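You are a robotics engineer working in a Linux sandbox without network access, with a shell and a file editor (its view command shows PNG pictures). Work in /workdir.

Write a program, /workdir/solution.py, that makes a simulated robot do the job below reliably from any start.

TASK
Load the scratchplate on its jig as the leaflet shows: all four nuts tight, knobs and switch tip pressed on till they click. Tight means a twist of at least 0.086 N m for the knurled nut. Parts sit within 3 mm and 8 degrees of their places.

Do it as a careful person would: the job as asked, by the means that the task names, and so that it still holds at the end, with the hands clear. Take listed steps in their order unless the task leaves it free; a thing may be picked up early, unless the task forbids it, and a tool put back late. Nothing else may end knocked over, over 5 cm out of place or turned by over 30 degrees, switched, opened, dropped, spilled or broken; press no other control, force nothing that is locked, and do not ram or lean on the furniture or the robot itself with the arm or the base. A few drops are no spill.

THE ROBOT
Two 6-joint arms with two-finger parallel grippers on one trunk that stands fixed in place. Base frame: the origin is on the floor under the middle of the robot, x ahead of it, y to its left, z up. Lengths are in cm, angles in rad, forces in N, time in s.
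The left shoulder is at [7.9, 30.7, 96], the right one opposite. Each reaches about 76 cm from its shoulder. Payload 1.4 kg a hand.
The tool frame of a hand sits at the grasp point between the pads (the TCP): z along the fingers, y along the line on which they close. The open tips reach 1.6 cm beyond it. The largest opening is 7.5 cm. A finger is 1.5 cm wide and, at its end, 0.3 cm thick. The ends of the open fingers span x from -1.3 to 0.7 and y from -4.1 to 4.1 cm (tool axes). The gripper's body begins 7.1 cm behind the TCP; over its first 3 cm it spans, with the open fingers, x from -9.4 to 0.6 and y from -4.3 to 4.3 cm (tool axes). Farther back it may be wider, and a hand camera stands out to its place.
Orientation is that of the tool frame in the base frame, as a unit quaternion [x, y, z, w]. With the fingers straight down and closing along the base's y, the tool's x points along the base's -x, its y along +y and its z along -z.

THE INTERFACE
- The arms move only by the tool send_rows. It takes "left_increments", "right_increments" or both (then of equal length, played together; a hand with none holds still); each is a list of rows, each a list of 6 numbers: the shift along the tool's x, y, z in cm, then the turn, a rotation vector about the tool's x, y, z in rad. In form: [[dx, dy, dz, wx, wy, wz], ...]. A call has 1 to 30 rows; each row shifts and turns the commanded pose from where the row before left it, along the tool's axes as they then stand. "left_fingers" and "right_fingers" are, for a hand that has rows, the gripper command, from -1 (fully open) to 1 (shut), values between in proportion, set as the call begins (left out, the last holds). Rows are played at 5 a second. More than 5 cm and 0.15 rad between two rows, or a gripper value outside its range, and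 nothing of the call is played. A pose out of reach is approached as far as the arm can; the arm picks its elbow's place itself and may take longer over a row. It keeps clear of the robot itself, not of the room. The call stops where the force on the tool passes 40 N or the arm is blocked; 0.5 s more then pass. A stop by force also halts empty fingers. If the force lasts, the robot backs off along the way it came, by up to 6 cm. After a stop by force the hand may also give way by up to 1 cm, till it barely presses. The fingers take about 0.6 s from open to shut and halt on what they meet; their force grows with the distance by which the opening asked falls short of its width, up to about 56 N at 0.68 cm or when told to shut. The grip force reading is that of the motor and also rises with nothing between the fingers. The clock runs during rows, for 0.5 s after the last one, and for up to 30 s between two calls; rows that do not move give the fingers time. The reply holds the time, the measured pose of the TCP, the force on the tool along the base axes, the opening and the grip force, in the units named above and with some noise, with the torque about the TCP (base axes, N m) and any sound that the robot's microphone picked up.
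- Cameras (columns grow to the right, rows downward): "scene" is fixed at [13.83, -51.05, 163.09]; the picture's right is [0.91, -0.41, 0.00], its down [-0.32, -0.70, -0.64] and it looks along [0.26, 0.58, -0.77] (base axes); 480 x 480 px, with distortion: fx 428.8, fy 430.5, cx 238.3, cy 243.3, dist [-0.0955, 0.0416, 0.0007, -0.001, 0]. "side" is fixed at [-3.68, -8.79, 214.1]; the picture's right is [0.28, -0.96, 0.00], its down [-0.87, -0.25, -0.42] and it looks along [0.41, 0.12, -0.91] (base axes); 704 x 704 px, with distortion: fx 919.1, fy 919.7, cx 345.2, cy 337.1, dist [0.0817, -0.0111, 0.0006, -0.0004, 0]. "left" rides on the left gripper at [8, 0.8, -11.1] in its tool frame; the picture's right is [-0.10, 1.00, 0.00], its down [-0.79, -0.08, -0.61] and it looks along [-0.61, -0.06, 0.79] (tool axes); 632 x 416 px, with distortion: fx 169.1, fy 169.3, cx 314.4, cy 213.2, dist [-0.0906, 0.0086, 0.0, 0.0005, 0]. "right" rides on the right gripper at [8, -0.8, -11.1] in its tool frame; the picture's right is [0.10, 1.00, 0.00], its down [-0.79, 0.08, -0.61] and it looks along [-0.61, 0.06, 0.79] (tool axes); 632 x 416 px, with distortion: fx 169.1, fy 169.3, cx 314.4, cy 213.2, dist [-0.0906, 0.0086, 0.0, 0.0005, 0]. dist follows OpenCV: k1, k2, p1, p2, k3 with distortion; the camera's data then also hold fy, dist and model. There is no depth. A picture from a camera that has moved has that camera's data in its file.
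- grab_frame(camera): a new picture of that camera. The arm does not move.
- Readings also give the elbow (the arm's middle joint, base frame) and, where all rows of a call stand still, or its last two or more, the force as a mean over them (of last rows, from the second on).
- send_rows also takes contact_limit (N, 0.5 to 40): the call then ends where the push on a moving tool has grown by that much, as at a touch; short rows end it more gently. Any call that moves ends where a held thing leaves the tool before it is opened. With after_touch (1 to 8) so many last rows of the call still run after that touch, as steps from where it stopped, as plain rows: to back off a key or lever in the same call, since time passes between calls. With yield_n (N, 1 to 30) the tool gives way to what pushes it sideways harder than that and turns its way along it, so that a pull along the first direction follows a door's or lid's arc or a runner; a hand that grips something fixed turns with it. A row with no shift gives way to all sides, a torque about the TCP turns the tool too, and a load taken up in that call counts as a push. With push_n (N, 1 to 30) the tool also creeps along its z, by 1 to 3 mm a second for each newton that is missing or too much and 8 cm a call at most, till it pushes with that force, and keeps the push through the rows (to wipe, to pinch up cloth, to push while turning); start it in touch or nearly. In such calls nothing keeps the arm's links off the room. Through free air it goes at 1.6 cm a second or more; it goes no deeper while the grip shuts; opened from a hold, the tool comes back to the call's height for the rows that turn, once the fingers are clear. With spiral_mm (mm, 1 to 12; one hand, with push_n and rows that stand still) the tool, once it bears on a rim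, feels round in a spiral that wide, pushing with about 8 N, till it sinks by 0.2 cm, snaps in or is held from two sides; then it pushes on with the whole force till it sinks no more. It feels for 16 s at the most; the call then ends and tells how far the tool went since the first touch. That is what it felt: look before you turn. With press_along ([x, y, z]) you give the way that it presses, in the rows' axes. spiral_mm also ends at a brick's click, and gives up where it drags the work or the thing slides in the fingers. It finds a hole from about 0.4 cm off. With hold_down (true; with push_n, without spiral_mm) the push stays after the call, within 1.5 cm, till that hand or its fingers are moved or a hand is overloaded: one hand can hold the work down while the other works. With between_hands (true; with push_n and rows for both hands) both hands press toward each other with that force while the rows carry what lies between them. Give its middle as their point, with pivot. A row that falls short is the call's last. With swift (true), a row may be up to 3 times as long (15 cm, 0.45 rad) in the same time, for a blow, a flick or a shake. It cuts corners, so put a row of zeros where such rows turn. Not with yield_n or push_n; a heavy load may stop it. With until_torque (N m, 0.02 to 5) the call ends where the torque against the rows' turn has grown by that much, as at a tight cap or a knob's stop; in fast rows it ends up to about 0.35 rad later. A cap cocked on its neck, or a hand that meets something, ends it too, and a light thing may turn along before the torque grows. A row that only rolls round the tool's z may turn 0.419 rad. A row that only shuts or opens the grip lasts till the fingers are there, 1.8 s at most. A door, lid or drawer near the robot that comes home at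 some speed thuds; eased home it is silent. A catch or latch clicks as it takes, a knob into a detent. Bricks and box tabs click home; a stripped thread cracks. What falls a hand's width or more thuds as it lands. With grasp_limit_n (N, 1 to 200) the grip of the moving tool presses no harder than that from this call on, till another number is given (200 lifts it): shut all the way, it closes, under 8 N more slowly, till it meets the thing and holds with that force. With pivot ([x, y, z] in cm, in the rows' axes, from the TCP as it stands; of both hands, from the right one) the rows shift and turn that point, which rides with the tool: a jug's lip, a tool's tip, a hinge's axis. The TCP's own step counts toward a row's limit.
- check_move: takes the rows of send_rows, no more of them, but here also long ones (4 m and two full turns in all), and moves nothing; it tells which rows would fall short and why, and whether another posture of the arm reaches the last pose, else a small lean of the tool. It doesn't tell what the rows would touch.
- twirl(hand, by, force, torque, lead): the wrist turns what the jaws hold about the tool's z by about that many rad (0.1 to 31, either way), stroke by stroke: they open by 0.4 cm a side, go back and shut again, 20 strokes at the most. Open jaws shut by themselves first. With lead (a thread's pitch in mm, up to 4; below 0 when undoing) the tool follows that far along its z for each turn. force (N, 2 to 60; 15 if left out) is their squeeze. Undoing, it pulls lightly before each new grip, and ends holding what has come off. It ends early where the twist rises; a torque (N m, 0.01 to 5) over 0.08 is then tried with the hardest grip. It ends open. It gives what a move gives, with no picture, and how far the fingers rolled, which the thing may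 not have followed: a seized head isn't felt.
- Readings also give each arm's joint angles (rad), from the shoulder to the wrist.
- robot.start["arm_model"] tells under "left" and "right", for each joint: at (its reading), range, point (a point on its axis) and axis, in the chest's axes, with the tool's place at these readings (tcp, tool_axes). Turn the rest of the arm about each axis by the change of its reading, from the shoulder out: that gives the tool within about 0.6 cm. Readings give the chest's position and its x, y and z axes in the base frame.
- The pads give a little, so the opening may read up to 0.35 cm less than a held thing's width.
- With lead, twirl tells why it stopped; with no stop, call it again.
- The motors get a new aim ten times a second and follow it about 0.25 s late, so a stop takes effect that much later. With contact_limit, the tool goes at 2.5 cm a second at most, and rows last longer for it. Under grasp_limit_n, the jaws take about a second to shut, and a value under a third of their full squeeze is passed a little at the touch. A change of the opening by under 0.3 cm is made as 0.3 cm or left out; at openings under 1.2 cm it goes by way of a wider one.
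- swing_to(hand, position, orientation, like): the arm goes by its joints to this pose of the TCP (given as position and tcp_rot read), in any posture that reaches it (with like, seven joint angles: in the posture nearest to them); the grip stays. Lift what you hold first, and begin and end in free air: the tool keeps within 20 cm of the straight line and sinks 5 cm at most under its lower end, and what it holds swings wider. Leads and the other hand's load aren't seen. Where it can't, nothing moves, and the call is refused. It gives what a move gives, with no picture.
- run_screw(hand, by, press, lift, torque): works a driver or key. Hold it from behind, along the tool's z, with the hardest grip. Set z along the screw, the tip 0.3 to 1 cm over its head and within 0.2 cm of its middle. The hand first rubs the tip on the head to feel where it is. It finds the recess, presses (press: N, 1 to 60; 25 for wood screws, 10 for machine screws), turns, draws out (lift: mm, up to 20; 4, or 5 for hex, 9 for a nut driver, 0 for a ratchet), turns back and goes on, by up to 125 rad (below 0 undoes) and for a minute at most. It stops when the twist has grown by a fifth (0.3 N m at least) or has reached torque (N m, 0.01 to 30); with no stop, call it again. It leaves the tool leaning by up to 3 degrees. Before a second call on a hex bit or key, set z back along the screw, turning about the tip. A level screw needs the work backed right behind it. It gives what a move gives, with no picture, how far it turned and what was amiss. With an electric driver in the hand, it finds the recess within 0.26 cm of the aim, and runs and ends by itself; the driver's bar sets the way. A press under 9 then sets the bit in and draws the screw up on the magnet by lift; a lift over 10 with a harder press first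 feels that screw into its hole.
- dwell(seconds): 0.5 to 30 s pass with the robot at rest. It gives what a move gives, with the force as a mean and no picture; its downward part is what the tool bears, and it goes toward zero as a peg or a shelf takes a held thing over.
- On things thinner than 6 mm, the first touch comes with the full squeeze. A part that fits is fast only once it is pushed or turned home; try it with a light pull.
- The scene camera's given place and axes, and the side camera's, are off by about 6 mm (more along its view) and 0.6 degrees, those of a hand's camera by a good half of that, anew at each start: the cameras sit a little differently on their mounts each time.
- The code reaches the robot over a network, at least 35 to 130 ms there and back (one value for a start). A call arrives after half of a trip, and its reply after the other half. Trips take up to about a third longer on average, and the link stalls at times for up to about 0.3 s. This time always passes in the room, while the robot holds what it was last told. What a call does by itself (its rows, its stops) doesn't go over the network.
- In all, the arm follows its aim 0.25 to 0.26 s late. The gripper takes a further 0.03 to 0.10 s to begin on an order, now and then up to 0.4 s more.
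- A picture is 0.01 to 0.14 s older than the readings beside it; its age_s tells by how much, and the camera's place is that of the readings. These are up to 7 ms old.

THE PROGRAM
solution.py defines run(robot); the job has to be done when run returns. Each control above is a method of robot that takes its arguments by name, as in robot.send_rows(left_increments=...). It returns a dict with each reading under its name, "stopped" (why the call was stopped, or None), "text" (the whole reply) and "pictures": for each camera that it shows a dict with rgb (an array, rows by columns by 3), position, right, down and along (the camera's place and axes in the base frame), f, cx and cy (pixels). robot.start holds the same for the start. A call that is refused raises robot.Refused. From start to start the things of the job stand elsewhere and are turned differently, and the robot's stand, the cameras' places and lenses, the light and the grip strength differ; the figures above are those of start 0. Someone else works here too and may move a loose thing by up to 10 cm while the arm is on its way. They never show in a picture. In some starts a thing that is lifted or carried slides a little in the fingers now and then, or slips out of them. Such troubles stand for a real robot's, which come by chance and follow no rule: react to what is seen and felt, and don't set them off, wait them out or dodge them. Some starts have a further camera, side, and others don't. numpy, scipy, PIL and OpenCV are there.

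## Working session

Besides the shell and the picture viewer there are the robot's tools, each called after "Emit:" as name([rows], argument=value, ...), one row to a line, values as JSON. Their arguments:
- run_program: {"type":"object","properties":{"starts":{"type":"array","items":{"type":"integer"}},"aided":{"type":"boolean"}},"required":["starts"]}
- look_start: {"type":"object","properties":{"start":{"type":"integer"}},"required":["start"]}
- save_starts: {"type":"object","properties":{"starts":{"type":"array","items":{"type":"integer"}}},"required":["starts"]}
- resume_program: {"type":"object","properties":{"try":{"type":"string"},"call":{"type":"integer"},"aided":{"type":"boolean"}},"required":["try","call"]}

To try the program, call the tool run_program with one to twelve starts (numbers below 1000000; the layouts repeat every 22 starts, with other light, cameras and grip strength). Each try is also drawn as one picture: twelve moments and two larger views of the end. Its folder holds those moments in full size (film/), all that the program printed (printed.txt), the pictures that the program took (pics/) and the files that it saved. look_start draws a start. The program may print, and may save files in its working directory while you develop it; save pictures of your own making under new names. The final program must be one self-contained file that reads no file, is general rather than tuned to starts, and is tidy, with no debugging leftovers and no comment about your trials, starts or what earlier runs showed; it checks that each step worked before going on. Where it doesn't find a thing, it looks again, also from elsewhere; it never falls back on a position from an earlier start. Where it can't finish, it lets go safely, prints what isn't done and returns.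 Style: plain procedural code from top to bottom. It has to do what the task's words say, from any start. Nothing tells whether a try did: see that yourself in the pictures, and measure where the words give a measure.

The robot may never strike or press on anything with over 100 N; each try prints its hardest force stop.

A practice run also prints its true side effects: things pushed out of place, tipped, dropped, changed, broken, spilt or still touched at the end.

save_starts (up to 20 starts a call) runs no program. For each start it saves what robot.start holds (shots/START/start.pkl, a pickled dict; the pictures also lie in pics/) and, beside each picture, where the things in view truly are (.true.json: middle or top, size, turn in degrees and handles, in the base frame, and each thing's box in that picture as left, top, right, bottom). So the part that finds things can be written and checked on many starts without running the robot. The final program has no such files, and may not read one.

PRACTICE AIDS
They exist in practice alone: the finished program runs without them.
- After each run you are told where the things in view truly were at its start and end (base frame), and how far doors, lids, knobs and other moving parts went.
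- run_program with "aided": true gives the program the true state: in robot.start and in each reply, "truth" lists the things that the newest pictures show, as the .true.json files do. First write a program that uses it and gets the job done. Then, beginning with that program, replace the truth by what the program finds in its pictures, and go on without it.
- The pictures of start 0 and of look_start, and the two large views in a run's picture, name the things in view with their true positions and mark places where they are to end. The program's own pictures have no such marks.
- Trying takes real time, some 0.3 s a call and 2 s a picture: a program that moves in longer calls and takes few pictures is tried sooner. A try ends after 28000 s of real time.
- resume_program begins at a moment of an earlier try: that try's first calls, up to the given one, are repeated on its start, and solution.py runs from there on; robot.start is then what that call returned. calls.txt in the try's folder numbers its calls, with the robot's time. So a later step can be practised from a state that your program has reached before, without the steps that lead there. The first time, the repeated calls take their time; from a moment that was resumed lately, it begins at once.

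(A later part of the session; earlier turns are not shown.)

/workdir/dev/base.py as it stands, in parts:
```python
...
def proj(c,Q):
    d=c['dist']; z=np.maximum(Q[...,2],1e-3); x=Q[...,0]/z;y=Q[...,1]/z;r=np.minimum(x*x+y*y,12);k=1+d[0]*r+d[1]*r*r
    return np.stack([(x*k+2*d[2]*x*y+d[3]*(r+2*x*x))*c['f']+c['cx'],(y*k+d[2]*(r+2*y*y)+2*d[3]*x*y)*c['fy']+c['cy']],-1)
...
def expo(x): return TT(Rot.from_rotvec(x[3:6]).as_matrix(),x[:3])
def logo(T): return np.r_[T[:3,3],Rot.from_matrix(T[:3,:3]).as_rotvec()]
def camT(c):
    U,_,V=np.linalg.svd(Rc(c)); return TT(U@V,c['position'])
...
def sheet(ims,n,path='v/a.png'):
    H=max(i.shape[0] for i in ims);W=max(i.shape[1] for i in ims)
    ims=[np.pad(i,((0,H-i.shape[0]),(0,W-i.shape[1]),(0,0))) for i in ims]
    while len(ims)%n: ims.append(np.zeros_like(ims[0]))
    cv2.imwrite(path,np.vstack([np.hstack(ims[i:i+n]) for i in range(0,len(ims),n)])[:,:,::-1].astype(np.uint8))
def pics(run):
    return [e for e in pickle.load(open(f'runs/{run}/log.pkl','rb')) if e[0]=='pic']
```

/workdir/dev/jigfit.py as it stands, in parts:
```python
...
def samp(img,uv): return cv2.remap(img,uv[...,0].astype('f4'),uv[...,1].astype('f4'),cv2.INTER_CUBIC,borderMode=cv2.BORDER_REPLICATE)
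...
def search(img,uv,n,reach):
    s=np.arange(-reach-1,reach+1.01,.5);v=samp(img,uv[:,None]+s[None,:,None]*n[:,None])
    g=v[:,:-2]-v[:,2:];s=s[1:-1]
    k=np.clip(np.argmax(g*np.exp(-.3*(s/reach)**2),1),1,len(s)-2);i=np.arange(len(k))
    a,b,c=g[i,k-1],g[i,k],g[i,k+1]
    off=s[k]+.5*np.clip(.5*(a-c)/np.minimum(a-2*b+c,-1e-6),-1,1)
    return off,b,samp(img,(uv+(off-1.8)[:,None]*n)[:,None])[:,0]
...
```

Emit:
run_program(starts=[0])

```text
start 0: the program ran to its end; ended at 131 s after 66 calls; force stops 0; side effects: none; picture: runs/005_start0/film.png
truly, at the start (base frame, cm): single-coil pickup middle [38.9, 47.7, 75.0], turned -37.0 degrees; pickup cap middle [41.1, 28.5, 74.9], turned -99.0 degrees; single-coil pickup middle [42.5, 39.0, 75.0], turned -104.0 degrees; pickup cap middle [39.8, 21.6, 74.9], turned 75.0 degrees; single-coil pickup middle [42.1, 33.4, 75.0], turned -90.0 degrees; pickup cap middle [49.3, 24.5, 74.9], turned 7.0 degrees; toggle switch middle [54.9, 17.8, 76.5], turned -1.0 degrees; potentiometer middle [45.4, 5.1, 75.8], turned 20.0 degrees; potentiometer middle [45.3, -3.5, 75.8], turned 79.0 degrees; output jack middle [48.1, 12.9, 75.5], turned 170.0 degrees; tortoiseshell scratchplate middle [59.8, 1.2, 75.3], turned -90.0 degrees; knurled nut middle [39.1, 13.6, 75.5], turned -90.0 degrees; knurled nut middle [39.1, 9.8, 75.5], turned -90.0 degrees; knurled nut middle [39.1, 6.0, 75.5], turned -90.0 degrees; knurled nut middle [39.1, 2.2, 75.5], turned -90.0 degrees; dome knob middle [43.5, -8.3, 74.9], turned -59.0 degrees
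truly, at the end (base frame, cm): single-coil pickup middle [38.9, 47.7, 75.0], turned -37.0 degrees; pickup cap middle [41.1, 28.5, 74.9], turned -99.0 degrees; single-coil pickup middle [42.5, 39.0, 75.0], turned -104.0 degrees; pickup cap middle [39.8, 21.6, 74.9], turned 75.0 degrees; single-coil pickup middle [42.1, 33.4, 75.0], turned -90.0 degrees; pickup cap middle [49.3, 24.5, 74.9], turned 7.0 degrees; toggle switch middle [54.9, 17.8, 76.5], turned -1.0 degrees; potentiometer middle [45.4, 5.1, 75.8], turned 20.0 degrees; potentiometer middle [45.3, -3.5, 75.8], turned 79.0 degrees; output jack middle [48.1, 12.9, 75.5], turned 170.0 degrees; tortoiseshell scratchplate middle [59.8, 1.2, 75.3], turned -90.0 degrees; knurled nut middle [39.1, 13.6, 75.5], turned -90.0 degrees; knurled nut middle [39.1, 9.8, 75.5], turned -90.0 degrees; knurled nut middle [39.1, 6.0, 75.5], turned -90.0 degrees; knurled nut middle [39.1, 2.2, 75.5], turned -90.0 degrees; dome knob middle [43.5, -8.3, 74.9], turned -59.0 degrees
!! None ['left hand out of reach, approached as far as the arm can: row 3 (row 3: joint 4 at its end (1 is at the shoulder); short by 0.3 cm and 0.052 rad)']
```

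```bash
cd /workdir; cat runs/005*/out.txt; python3 - <<'E'
from dev.base import *
L=pics('005_start0')
sheet([cv2.resize(e[2]['rgb'][40:300,160:480],None,fx=2,fy=2,interpolation=cv2.INTER_CUBIC) for e in L if e[1]=='right'],3)
E
```

```text
plain mean [-0.102 -0.096 -0.031 -0.311  0.047 -0.171] sd [0.056 0.043 0.097 0.065 0.128 0.136]
d1 mean [-0.071 -0.04  -0.025 -0.08   0.084 -0.047] sd [0.059 0.021 0.056 0.061 0.052 0.082]
d2 mean [-0.097 -0.049 -0.046 -0.101  0.072 -0.118] sd [0.032 0.044 0.051 0.103 0.126 0.102]
d1big mean [-0.132 -0.044 -0.055 -0.101  0.05  -0.17 ] sd [0.044 0.051 0.048 0.074 0.111 0.15 ]
d1s mean [-0.155  0.024 -0.061  0.007  0.023 -0.182] sd [0.031 0.025 0.047 0.075 0.114 0.08 ]
```

View /workdir/v/a.png

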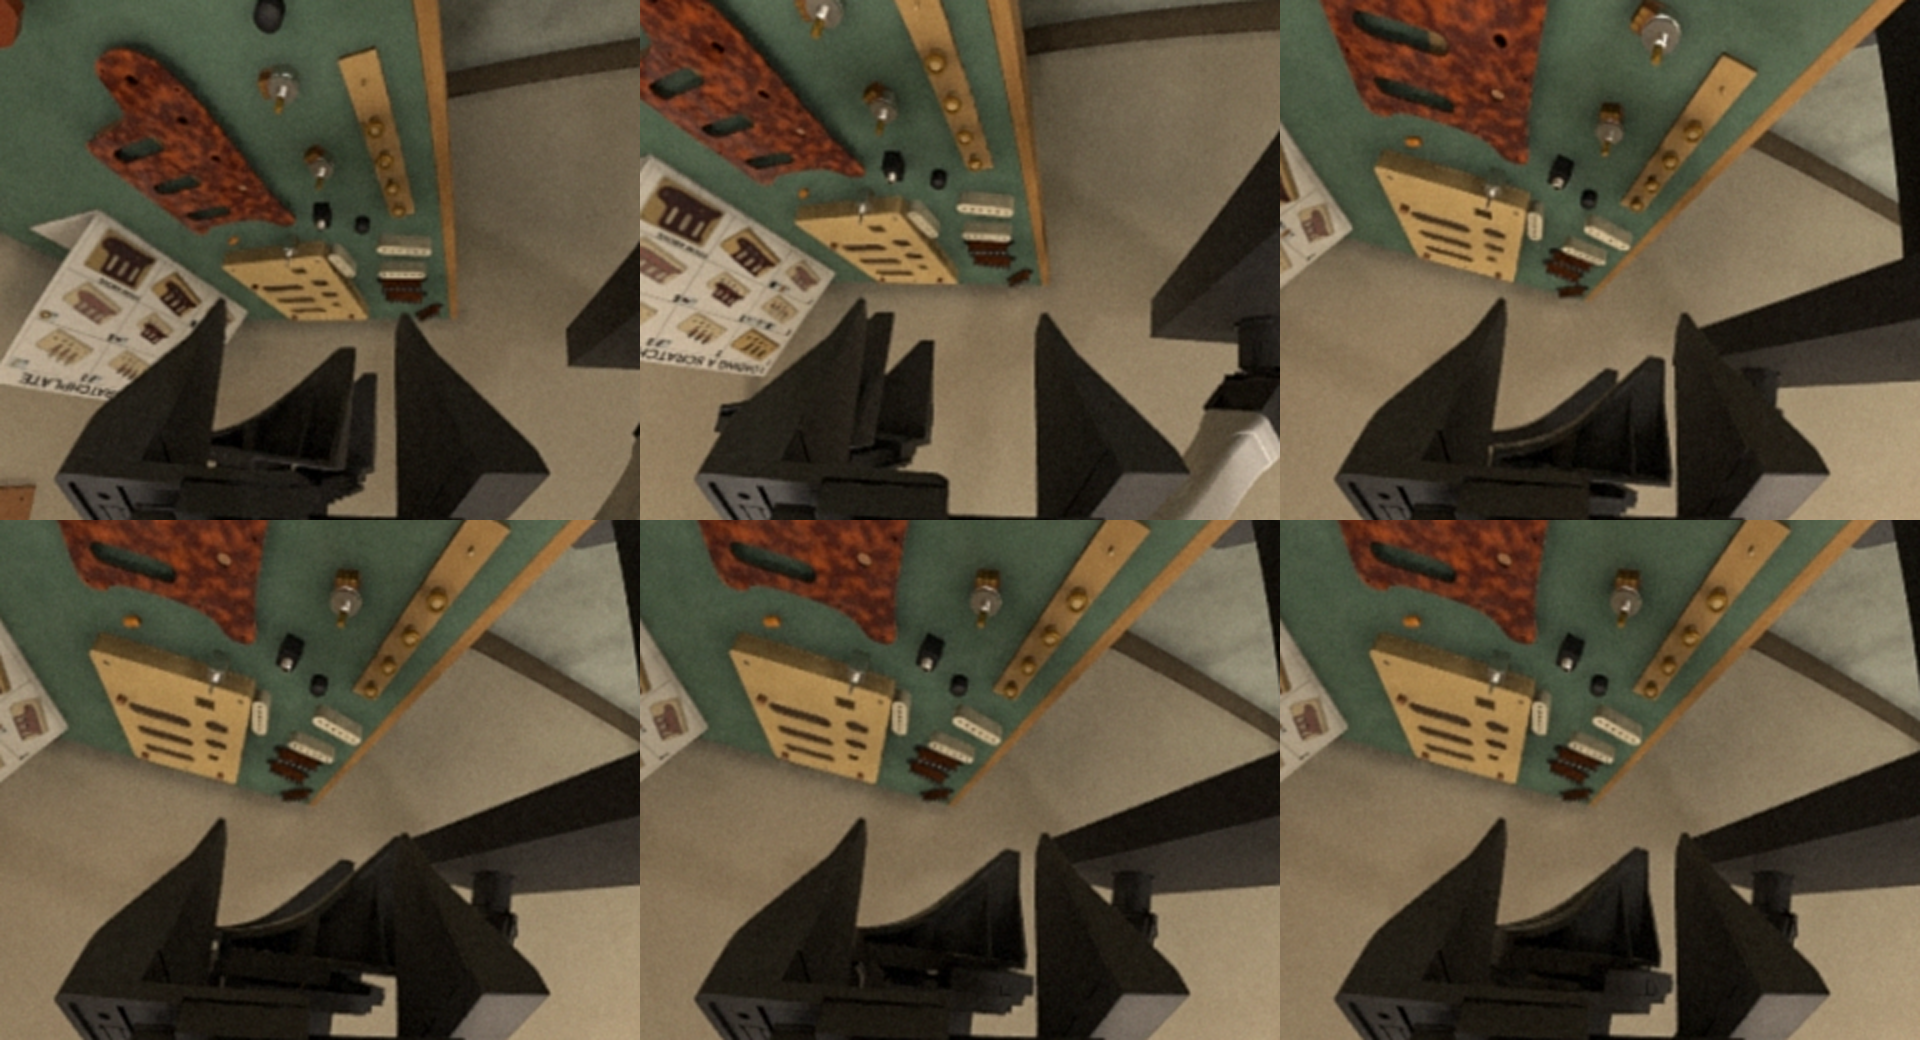

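```bash
cd /workdir; python3 - <<'E'
from dev.base import *
L=pics('005_start0')
R=[e for e in L if e[1]=='right'];Lf=[e for e in L if e[1]=='left']
ims=[]
for k in(4,5):
    e=R[k];r=e[3];Tt=TT(Rot.from_quat(r['left_tcp_rot']).as_matrix(),r['left_position'])
    T=inv(camT(e[2]))@Tt
    xs=np.arange(-11,3,1/45);zs=np.arange(4,-9,-1/45);Z,X=np.meshgrid(zs,xs,indexing='ij')
    uv=proj(e[2],app(T,np.stack([X,0*X,Z],-1))).astype('f4')
    im=np.clip(cv2.remap(e[2]['rgb'],uv[...,0],uv[...,1],cv2.INTER_CUBIC)*1.6,0,255).astype('u1')
    for x in range(-11,3): im[::6,int((x+11)*45)]=(255,255,0)
    for z in range(-8,5): im[int((4-z)*45),::6]=(255,255,0)
    ims.append(im);print(inv(T)[:3,3])
# own camera, brightened
L4=pics('004_start3')
for w in(7.5,1.9):
    st=np.array([e[2]['rgb'] for e in L4 if abs(e[3]['left_gripper_width']-w)<.15]).astype('f4')
    im=st.mean(0)[180:330,185:465];im=np.clip((im/255)**.6*330,0,255).astype('u1')
    ims.append(cv2.resize(im,None,fx=3.4,fy=3.4,interpolation=cv2.INTER_CUBIC))
sheet(ims,2)
E
```

```text
[ -9.755 -21.963  -4.331]
[-15.09  -18.886  -4.275]
```

View /workdir/v/a.png

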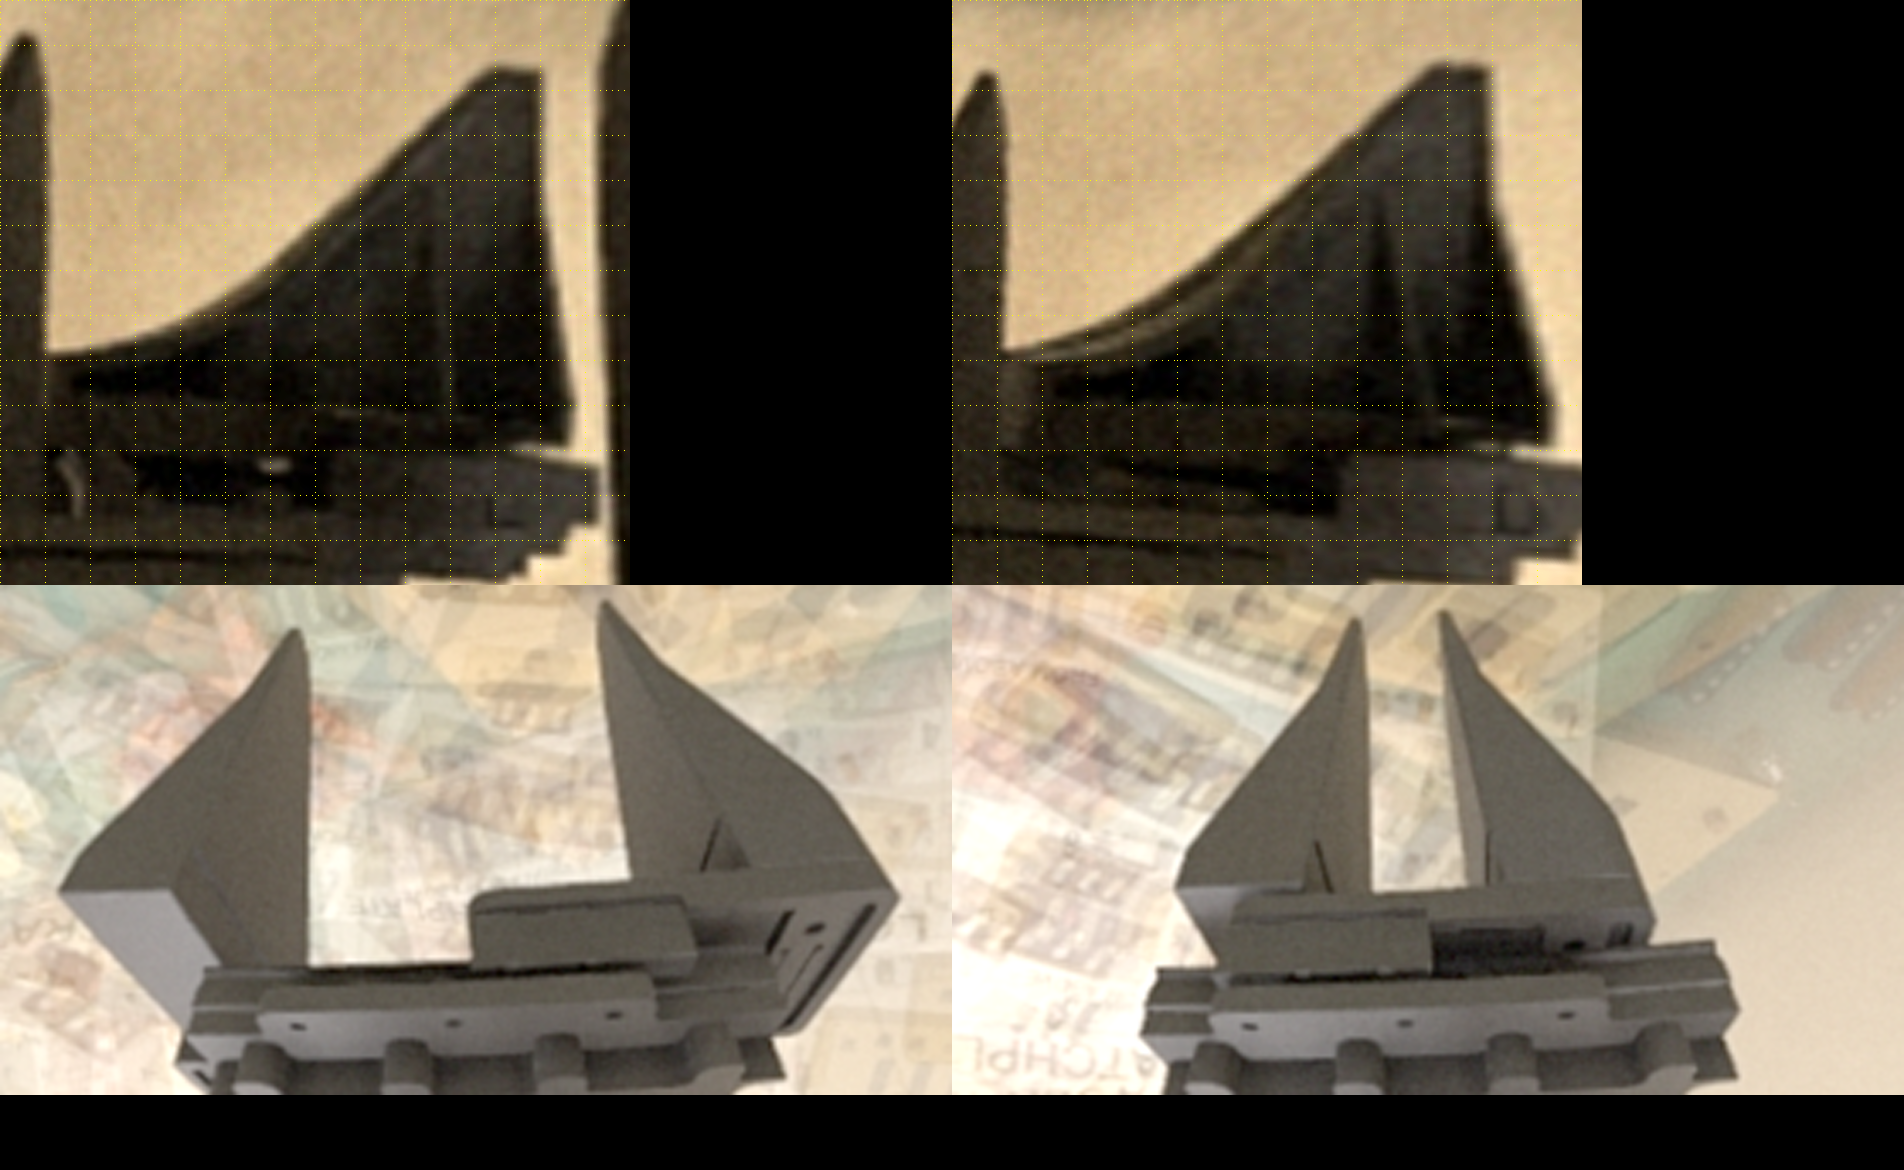

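```bash
cd /workdir; cat > dev/fing.py <<'E'
from dev.kinfit import *
data=[] # (group, hand, width, pic)
Cs={'left':[],'right':[]}
for s in range(22):
    r=pickle.load(open(f'shots/{s}/start.pkl','rb'))
    for h in Cs:
        c=r['pictures'][h];Cs[h].append(logo(inv(TT(Rot.from_quat(r[h+'_tcp_rot']).as_matrix(),r[h+'_position']))@camT(c)))
        data.append(((s,h),h,7.5,c))
for s in(0,13,16,3):
    for e in pics(f'004_start{s}')[:26]:
        data.append(((s,'left'),'left',e[3]['left_gripper_width'],e[2]))
        Cs['left'].append(logo(inv(TT(Rot.from_quat(e[3]['left_tcp_rot']).as_matrix(),e[3]['left_position']))@camT(e[2])))
CAM={h:expo(np.mean(v,0)) for h,v in Cs.items()}
print({h:np.mean(v,0).round(4).tolist() for h,v in Cs.items()})
V=np.array([[-0.55,0,1.6],[-4.5,0,-1.8],[-6.2,0,-2.9],  [0.6,.25,1.6],[.6,.6,-.6],[.6,2.5,-4.4],[.6,2.85,-5.8],[.6,.0,1.6]])
SEG=[(0,1,14,-1),(1,2,4,-1),(3,4,7,1),(4,5,16,1),(5,6,5,1),(7,0,2,-1)]
def pts(V,w):
    P=[];Tn=[];Sg=[]
    for s in(1,-1):
        W=V*[1,s,1]+[0,s*w/2,0]
        for a,b,n,o in SEG:
            for t in np.linspace(.12,.88,n) if n>2 else (.35,.7): P.append(W[a]+t*(W[b]-W[a]));Tn.append(W[b]-W[a]);Sg.append(o*s)
        P.append((W[3]+W[7])/2);Tn.append([0,1,0]);Sg.append(0)
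    return np.array(P),np.array(Tn),np.array(Sg)
def measure(c,T,V,w,reach):
    P,Tn,Sg=pts(V,w);uv=proj(c,app(T,P));d=proj(c,app(T,P+.01*Tn))-uv
    n=np.c_[d[:,1],-d[:,0]];n/=np.linalg.norm(n,axis=1,keepdims=True)
    n*=np.where(Sg==0,-np.sign(n[:,1]),np.sign(n[:,0])*Sg)[:,None]
    img=cv2.GaussianBlur(c['rgb'].astype('f4').mean(2),(0,0),.7)
    off,st,_=search(-img,uv,n,reach);m=uv+off[:,None]*n
    ins=samp(img,(m-1.6*n)[:,None])[:,0]
    ok=(st>5)&(abs(off)<reach)&(ins<75)
    if w<1.5: ok&=np.array([o>0 for s in(1,-1) for o in sum([[o]*n_ for a,b,n_,o in SEG],[])+[1]])
    return np.flatnonzero(ok),m[ok],n[ok]
groups=sorted(set(d[0] for d in data));X={g:np.zeros(6) for g in groups}
def Tof(g,x): return inv(CAM[g[1]]@expo(x))
V0=V.copy();sv=np.array([[.3,.03,.05],[1,.3,1],[1,.3,1],[.05,.2,.05],[.3,1,1],[.3,1,1],[.3,1,1],[.05,.01,.05]]).ravel()
sx=np.array([.25,.25,.35,.005,.005,.005])
for reach in(9,7,5,3,2,2):
    M=[measure(c,Tof(g,X[g]),V,w,reach) for g,h,w,c in data]
    for it in range(3):
        A=np.diag(1/sv**2);b=(V-V0).ravel()/sv**2;keep={};al=[]
        for g in groups:
            Jp=[];Jg=[];R=[]
            for (gg,h,w,c),(idx,m,n) in zip(data,M):
                if gg!=g: continue
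                f=lambda V,x:((proj(c,app(Tof(g,x),pts(V,w)[0][idx]))-m)*n).sum(1)-.2
                r=f(V,X[g]);R.append(r)
                Jp.append(np.stack([f(V,X[g]+1e-5*e)-r for e in np.eye(6)],1)/1e-5)
                P0=pts(V,w)[0]; Jg.append(np.stack([f(V+1e-4*e.reshape(-1,3),X[g])-r for e in np.eye(V.size)],1)/1e-4)
            k=len(R);r=np.concatenate(R);Jp=np.vstack(Jp);Jg=np.vstack(Jg);w=1/(1+(r/max(.3,reach/5))**2)/.5**2/k**.5;al.append(r)
            Hi=np.linalg.inv(Jp.T@(w[:,None]*Jp)+np.diag(1/sx**2));B=Jp.T@(w[:,None]*Jg);bp=Jp.T@(w*r)+X[g]/sx**2
            A+=Jg.T@(w[:,None]*Jg)-B.T@Hi@B;b+=Jg.T@(w*r)-B.T@Hi@bp;keep[g]=(Hi,B,bp)
        dv=-np.linalg.solve(A,b);V=V+dv.reshape(-1,3)
        for g in groups: Hi,B,bp=keep[g];X[g]=X[g]-Hi@(bp+B@dv)
    print(reach,np.median(abs(np.concatenate(al))),len(np.concatenate(al)))
print(V.round(3).tolist())
XX=np.array([X[g] for g in groups]);print(XX.mean(0),XX.std(0))
for s in(0,13,16,3): print(s,X[(s,'left')][:3],np.degrees(X[(s,'left')][3:]))
pickle.dump((V,X,CAM),open('dev/fing.pkl','wb'))
ims=[]
for k in(0,1,16,45,47,48):
    g,h,w,c=data[k];im=cv2.resize(np.clip((c['rgb'][180:310,185:465]/255)**.6*300,0,255).astype('u1'),None,fx=3,fy=3,interpolation=cv2.INTER_CUBIC)
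    for u in (proj(c,app(Tof(g,X[g]),pts(V,w)[0]))-[185,180]+.5)*3-.5: cv2.circle(im,tuple(np.round(u).astype(int)),1,(255,0,0),-1)
    ims.append(im)
sheet(ims,2)
E
time python3 -m dev.fing
```

```text
{'left': [8.0544, 0.787, -11.0668, -0.4963, -0.548, 1.6015], 'right': [8.035, -0.7985, -11.0534, -0.5338, -0.484, 1.4154]}
9 0.25166779580574145 12602
7 0.16452748706851836 12738
5 0.16175463516901345 12905
3 0.1398378578806797 11742
2 0.13195834347757213 12693
2 0.12586103704111745 12749
[[-0.488, -0.003, 1.57], [-1.877, 0.001, -0.032], [-5.127, 0.237, -3.587], [0.637, 0.281, 1.599], [0.643, 0.763, -1.157], [0.662, 2.276, -4.84], [0.786, 2.183, -4.849], [0.596, 0.004, 1.579]]
[ 0.024  0.004  0.076 -0.     0.001  0.001] [0.183 0.229 0.331 0.002 0.002 0.003]
0 [-0.017 -0.316  0.629] [0.128 0.315 0.385]
13 [-0.188  0.272  0.306] [ 0.056  0.442 -0.059]
16 [-0.037 -0.213  0.191] [0.272 0.31  0.505]
3 [-0.177  0.284  0.232] [-0.112 -0.052 -0.091]
real	0m31.679s
user	0m39.093s
sys	0m0.147s
```

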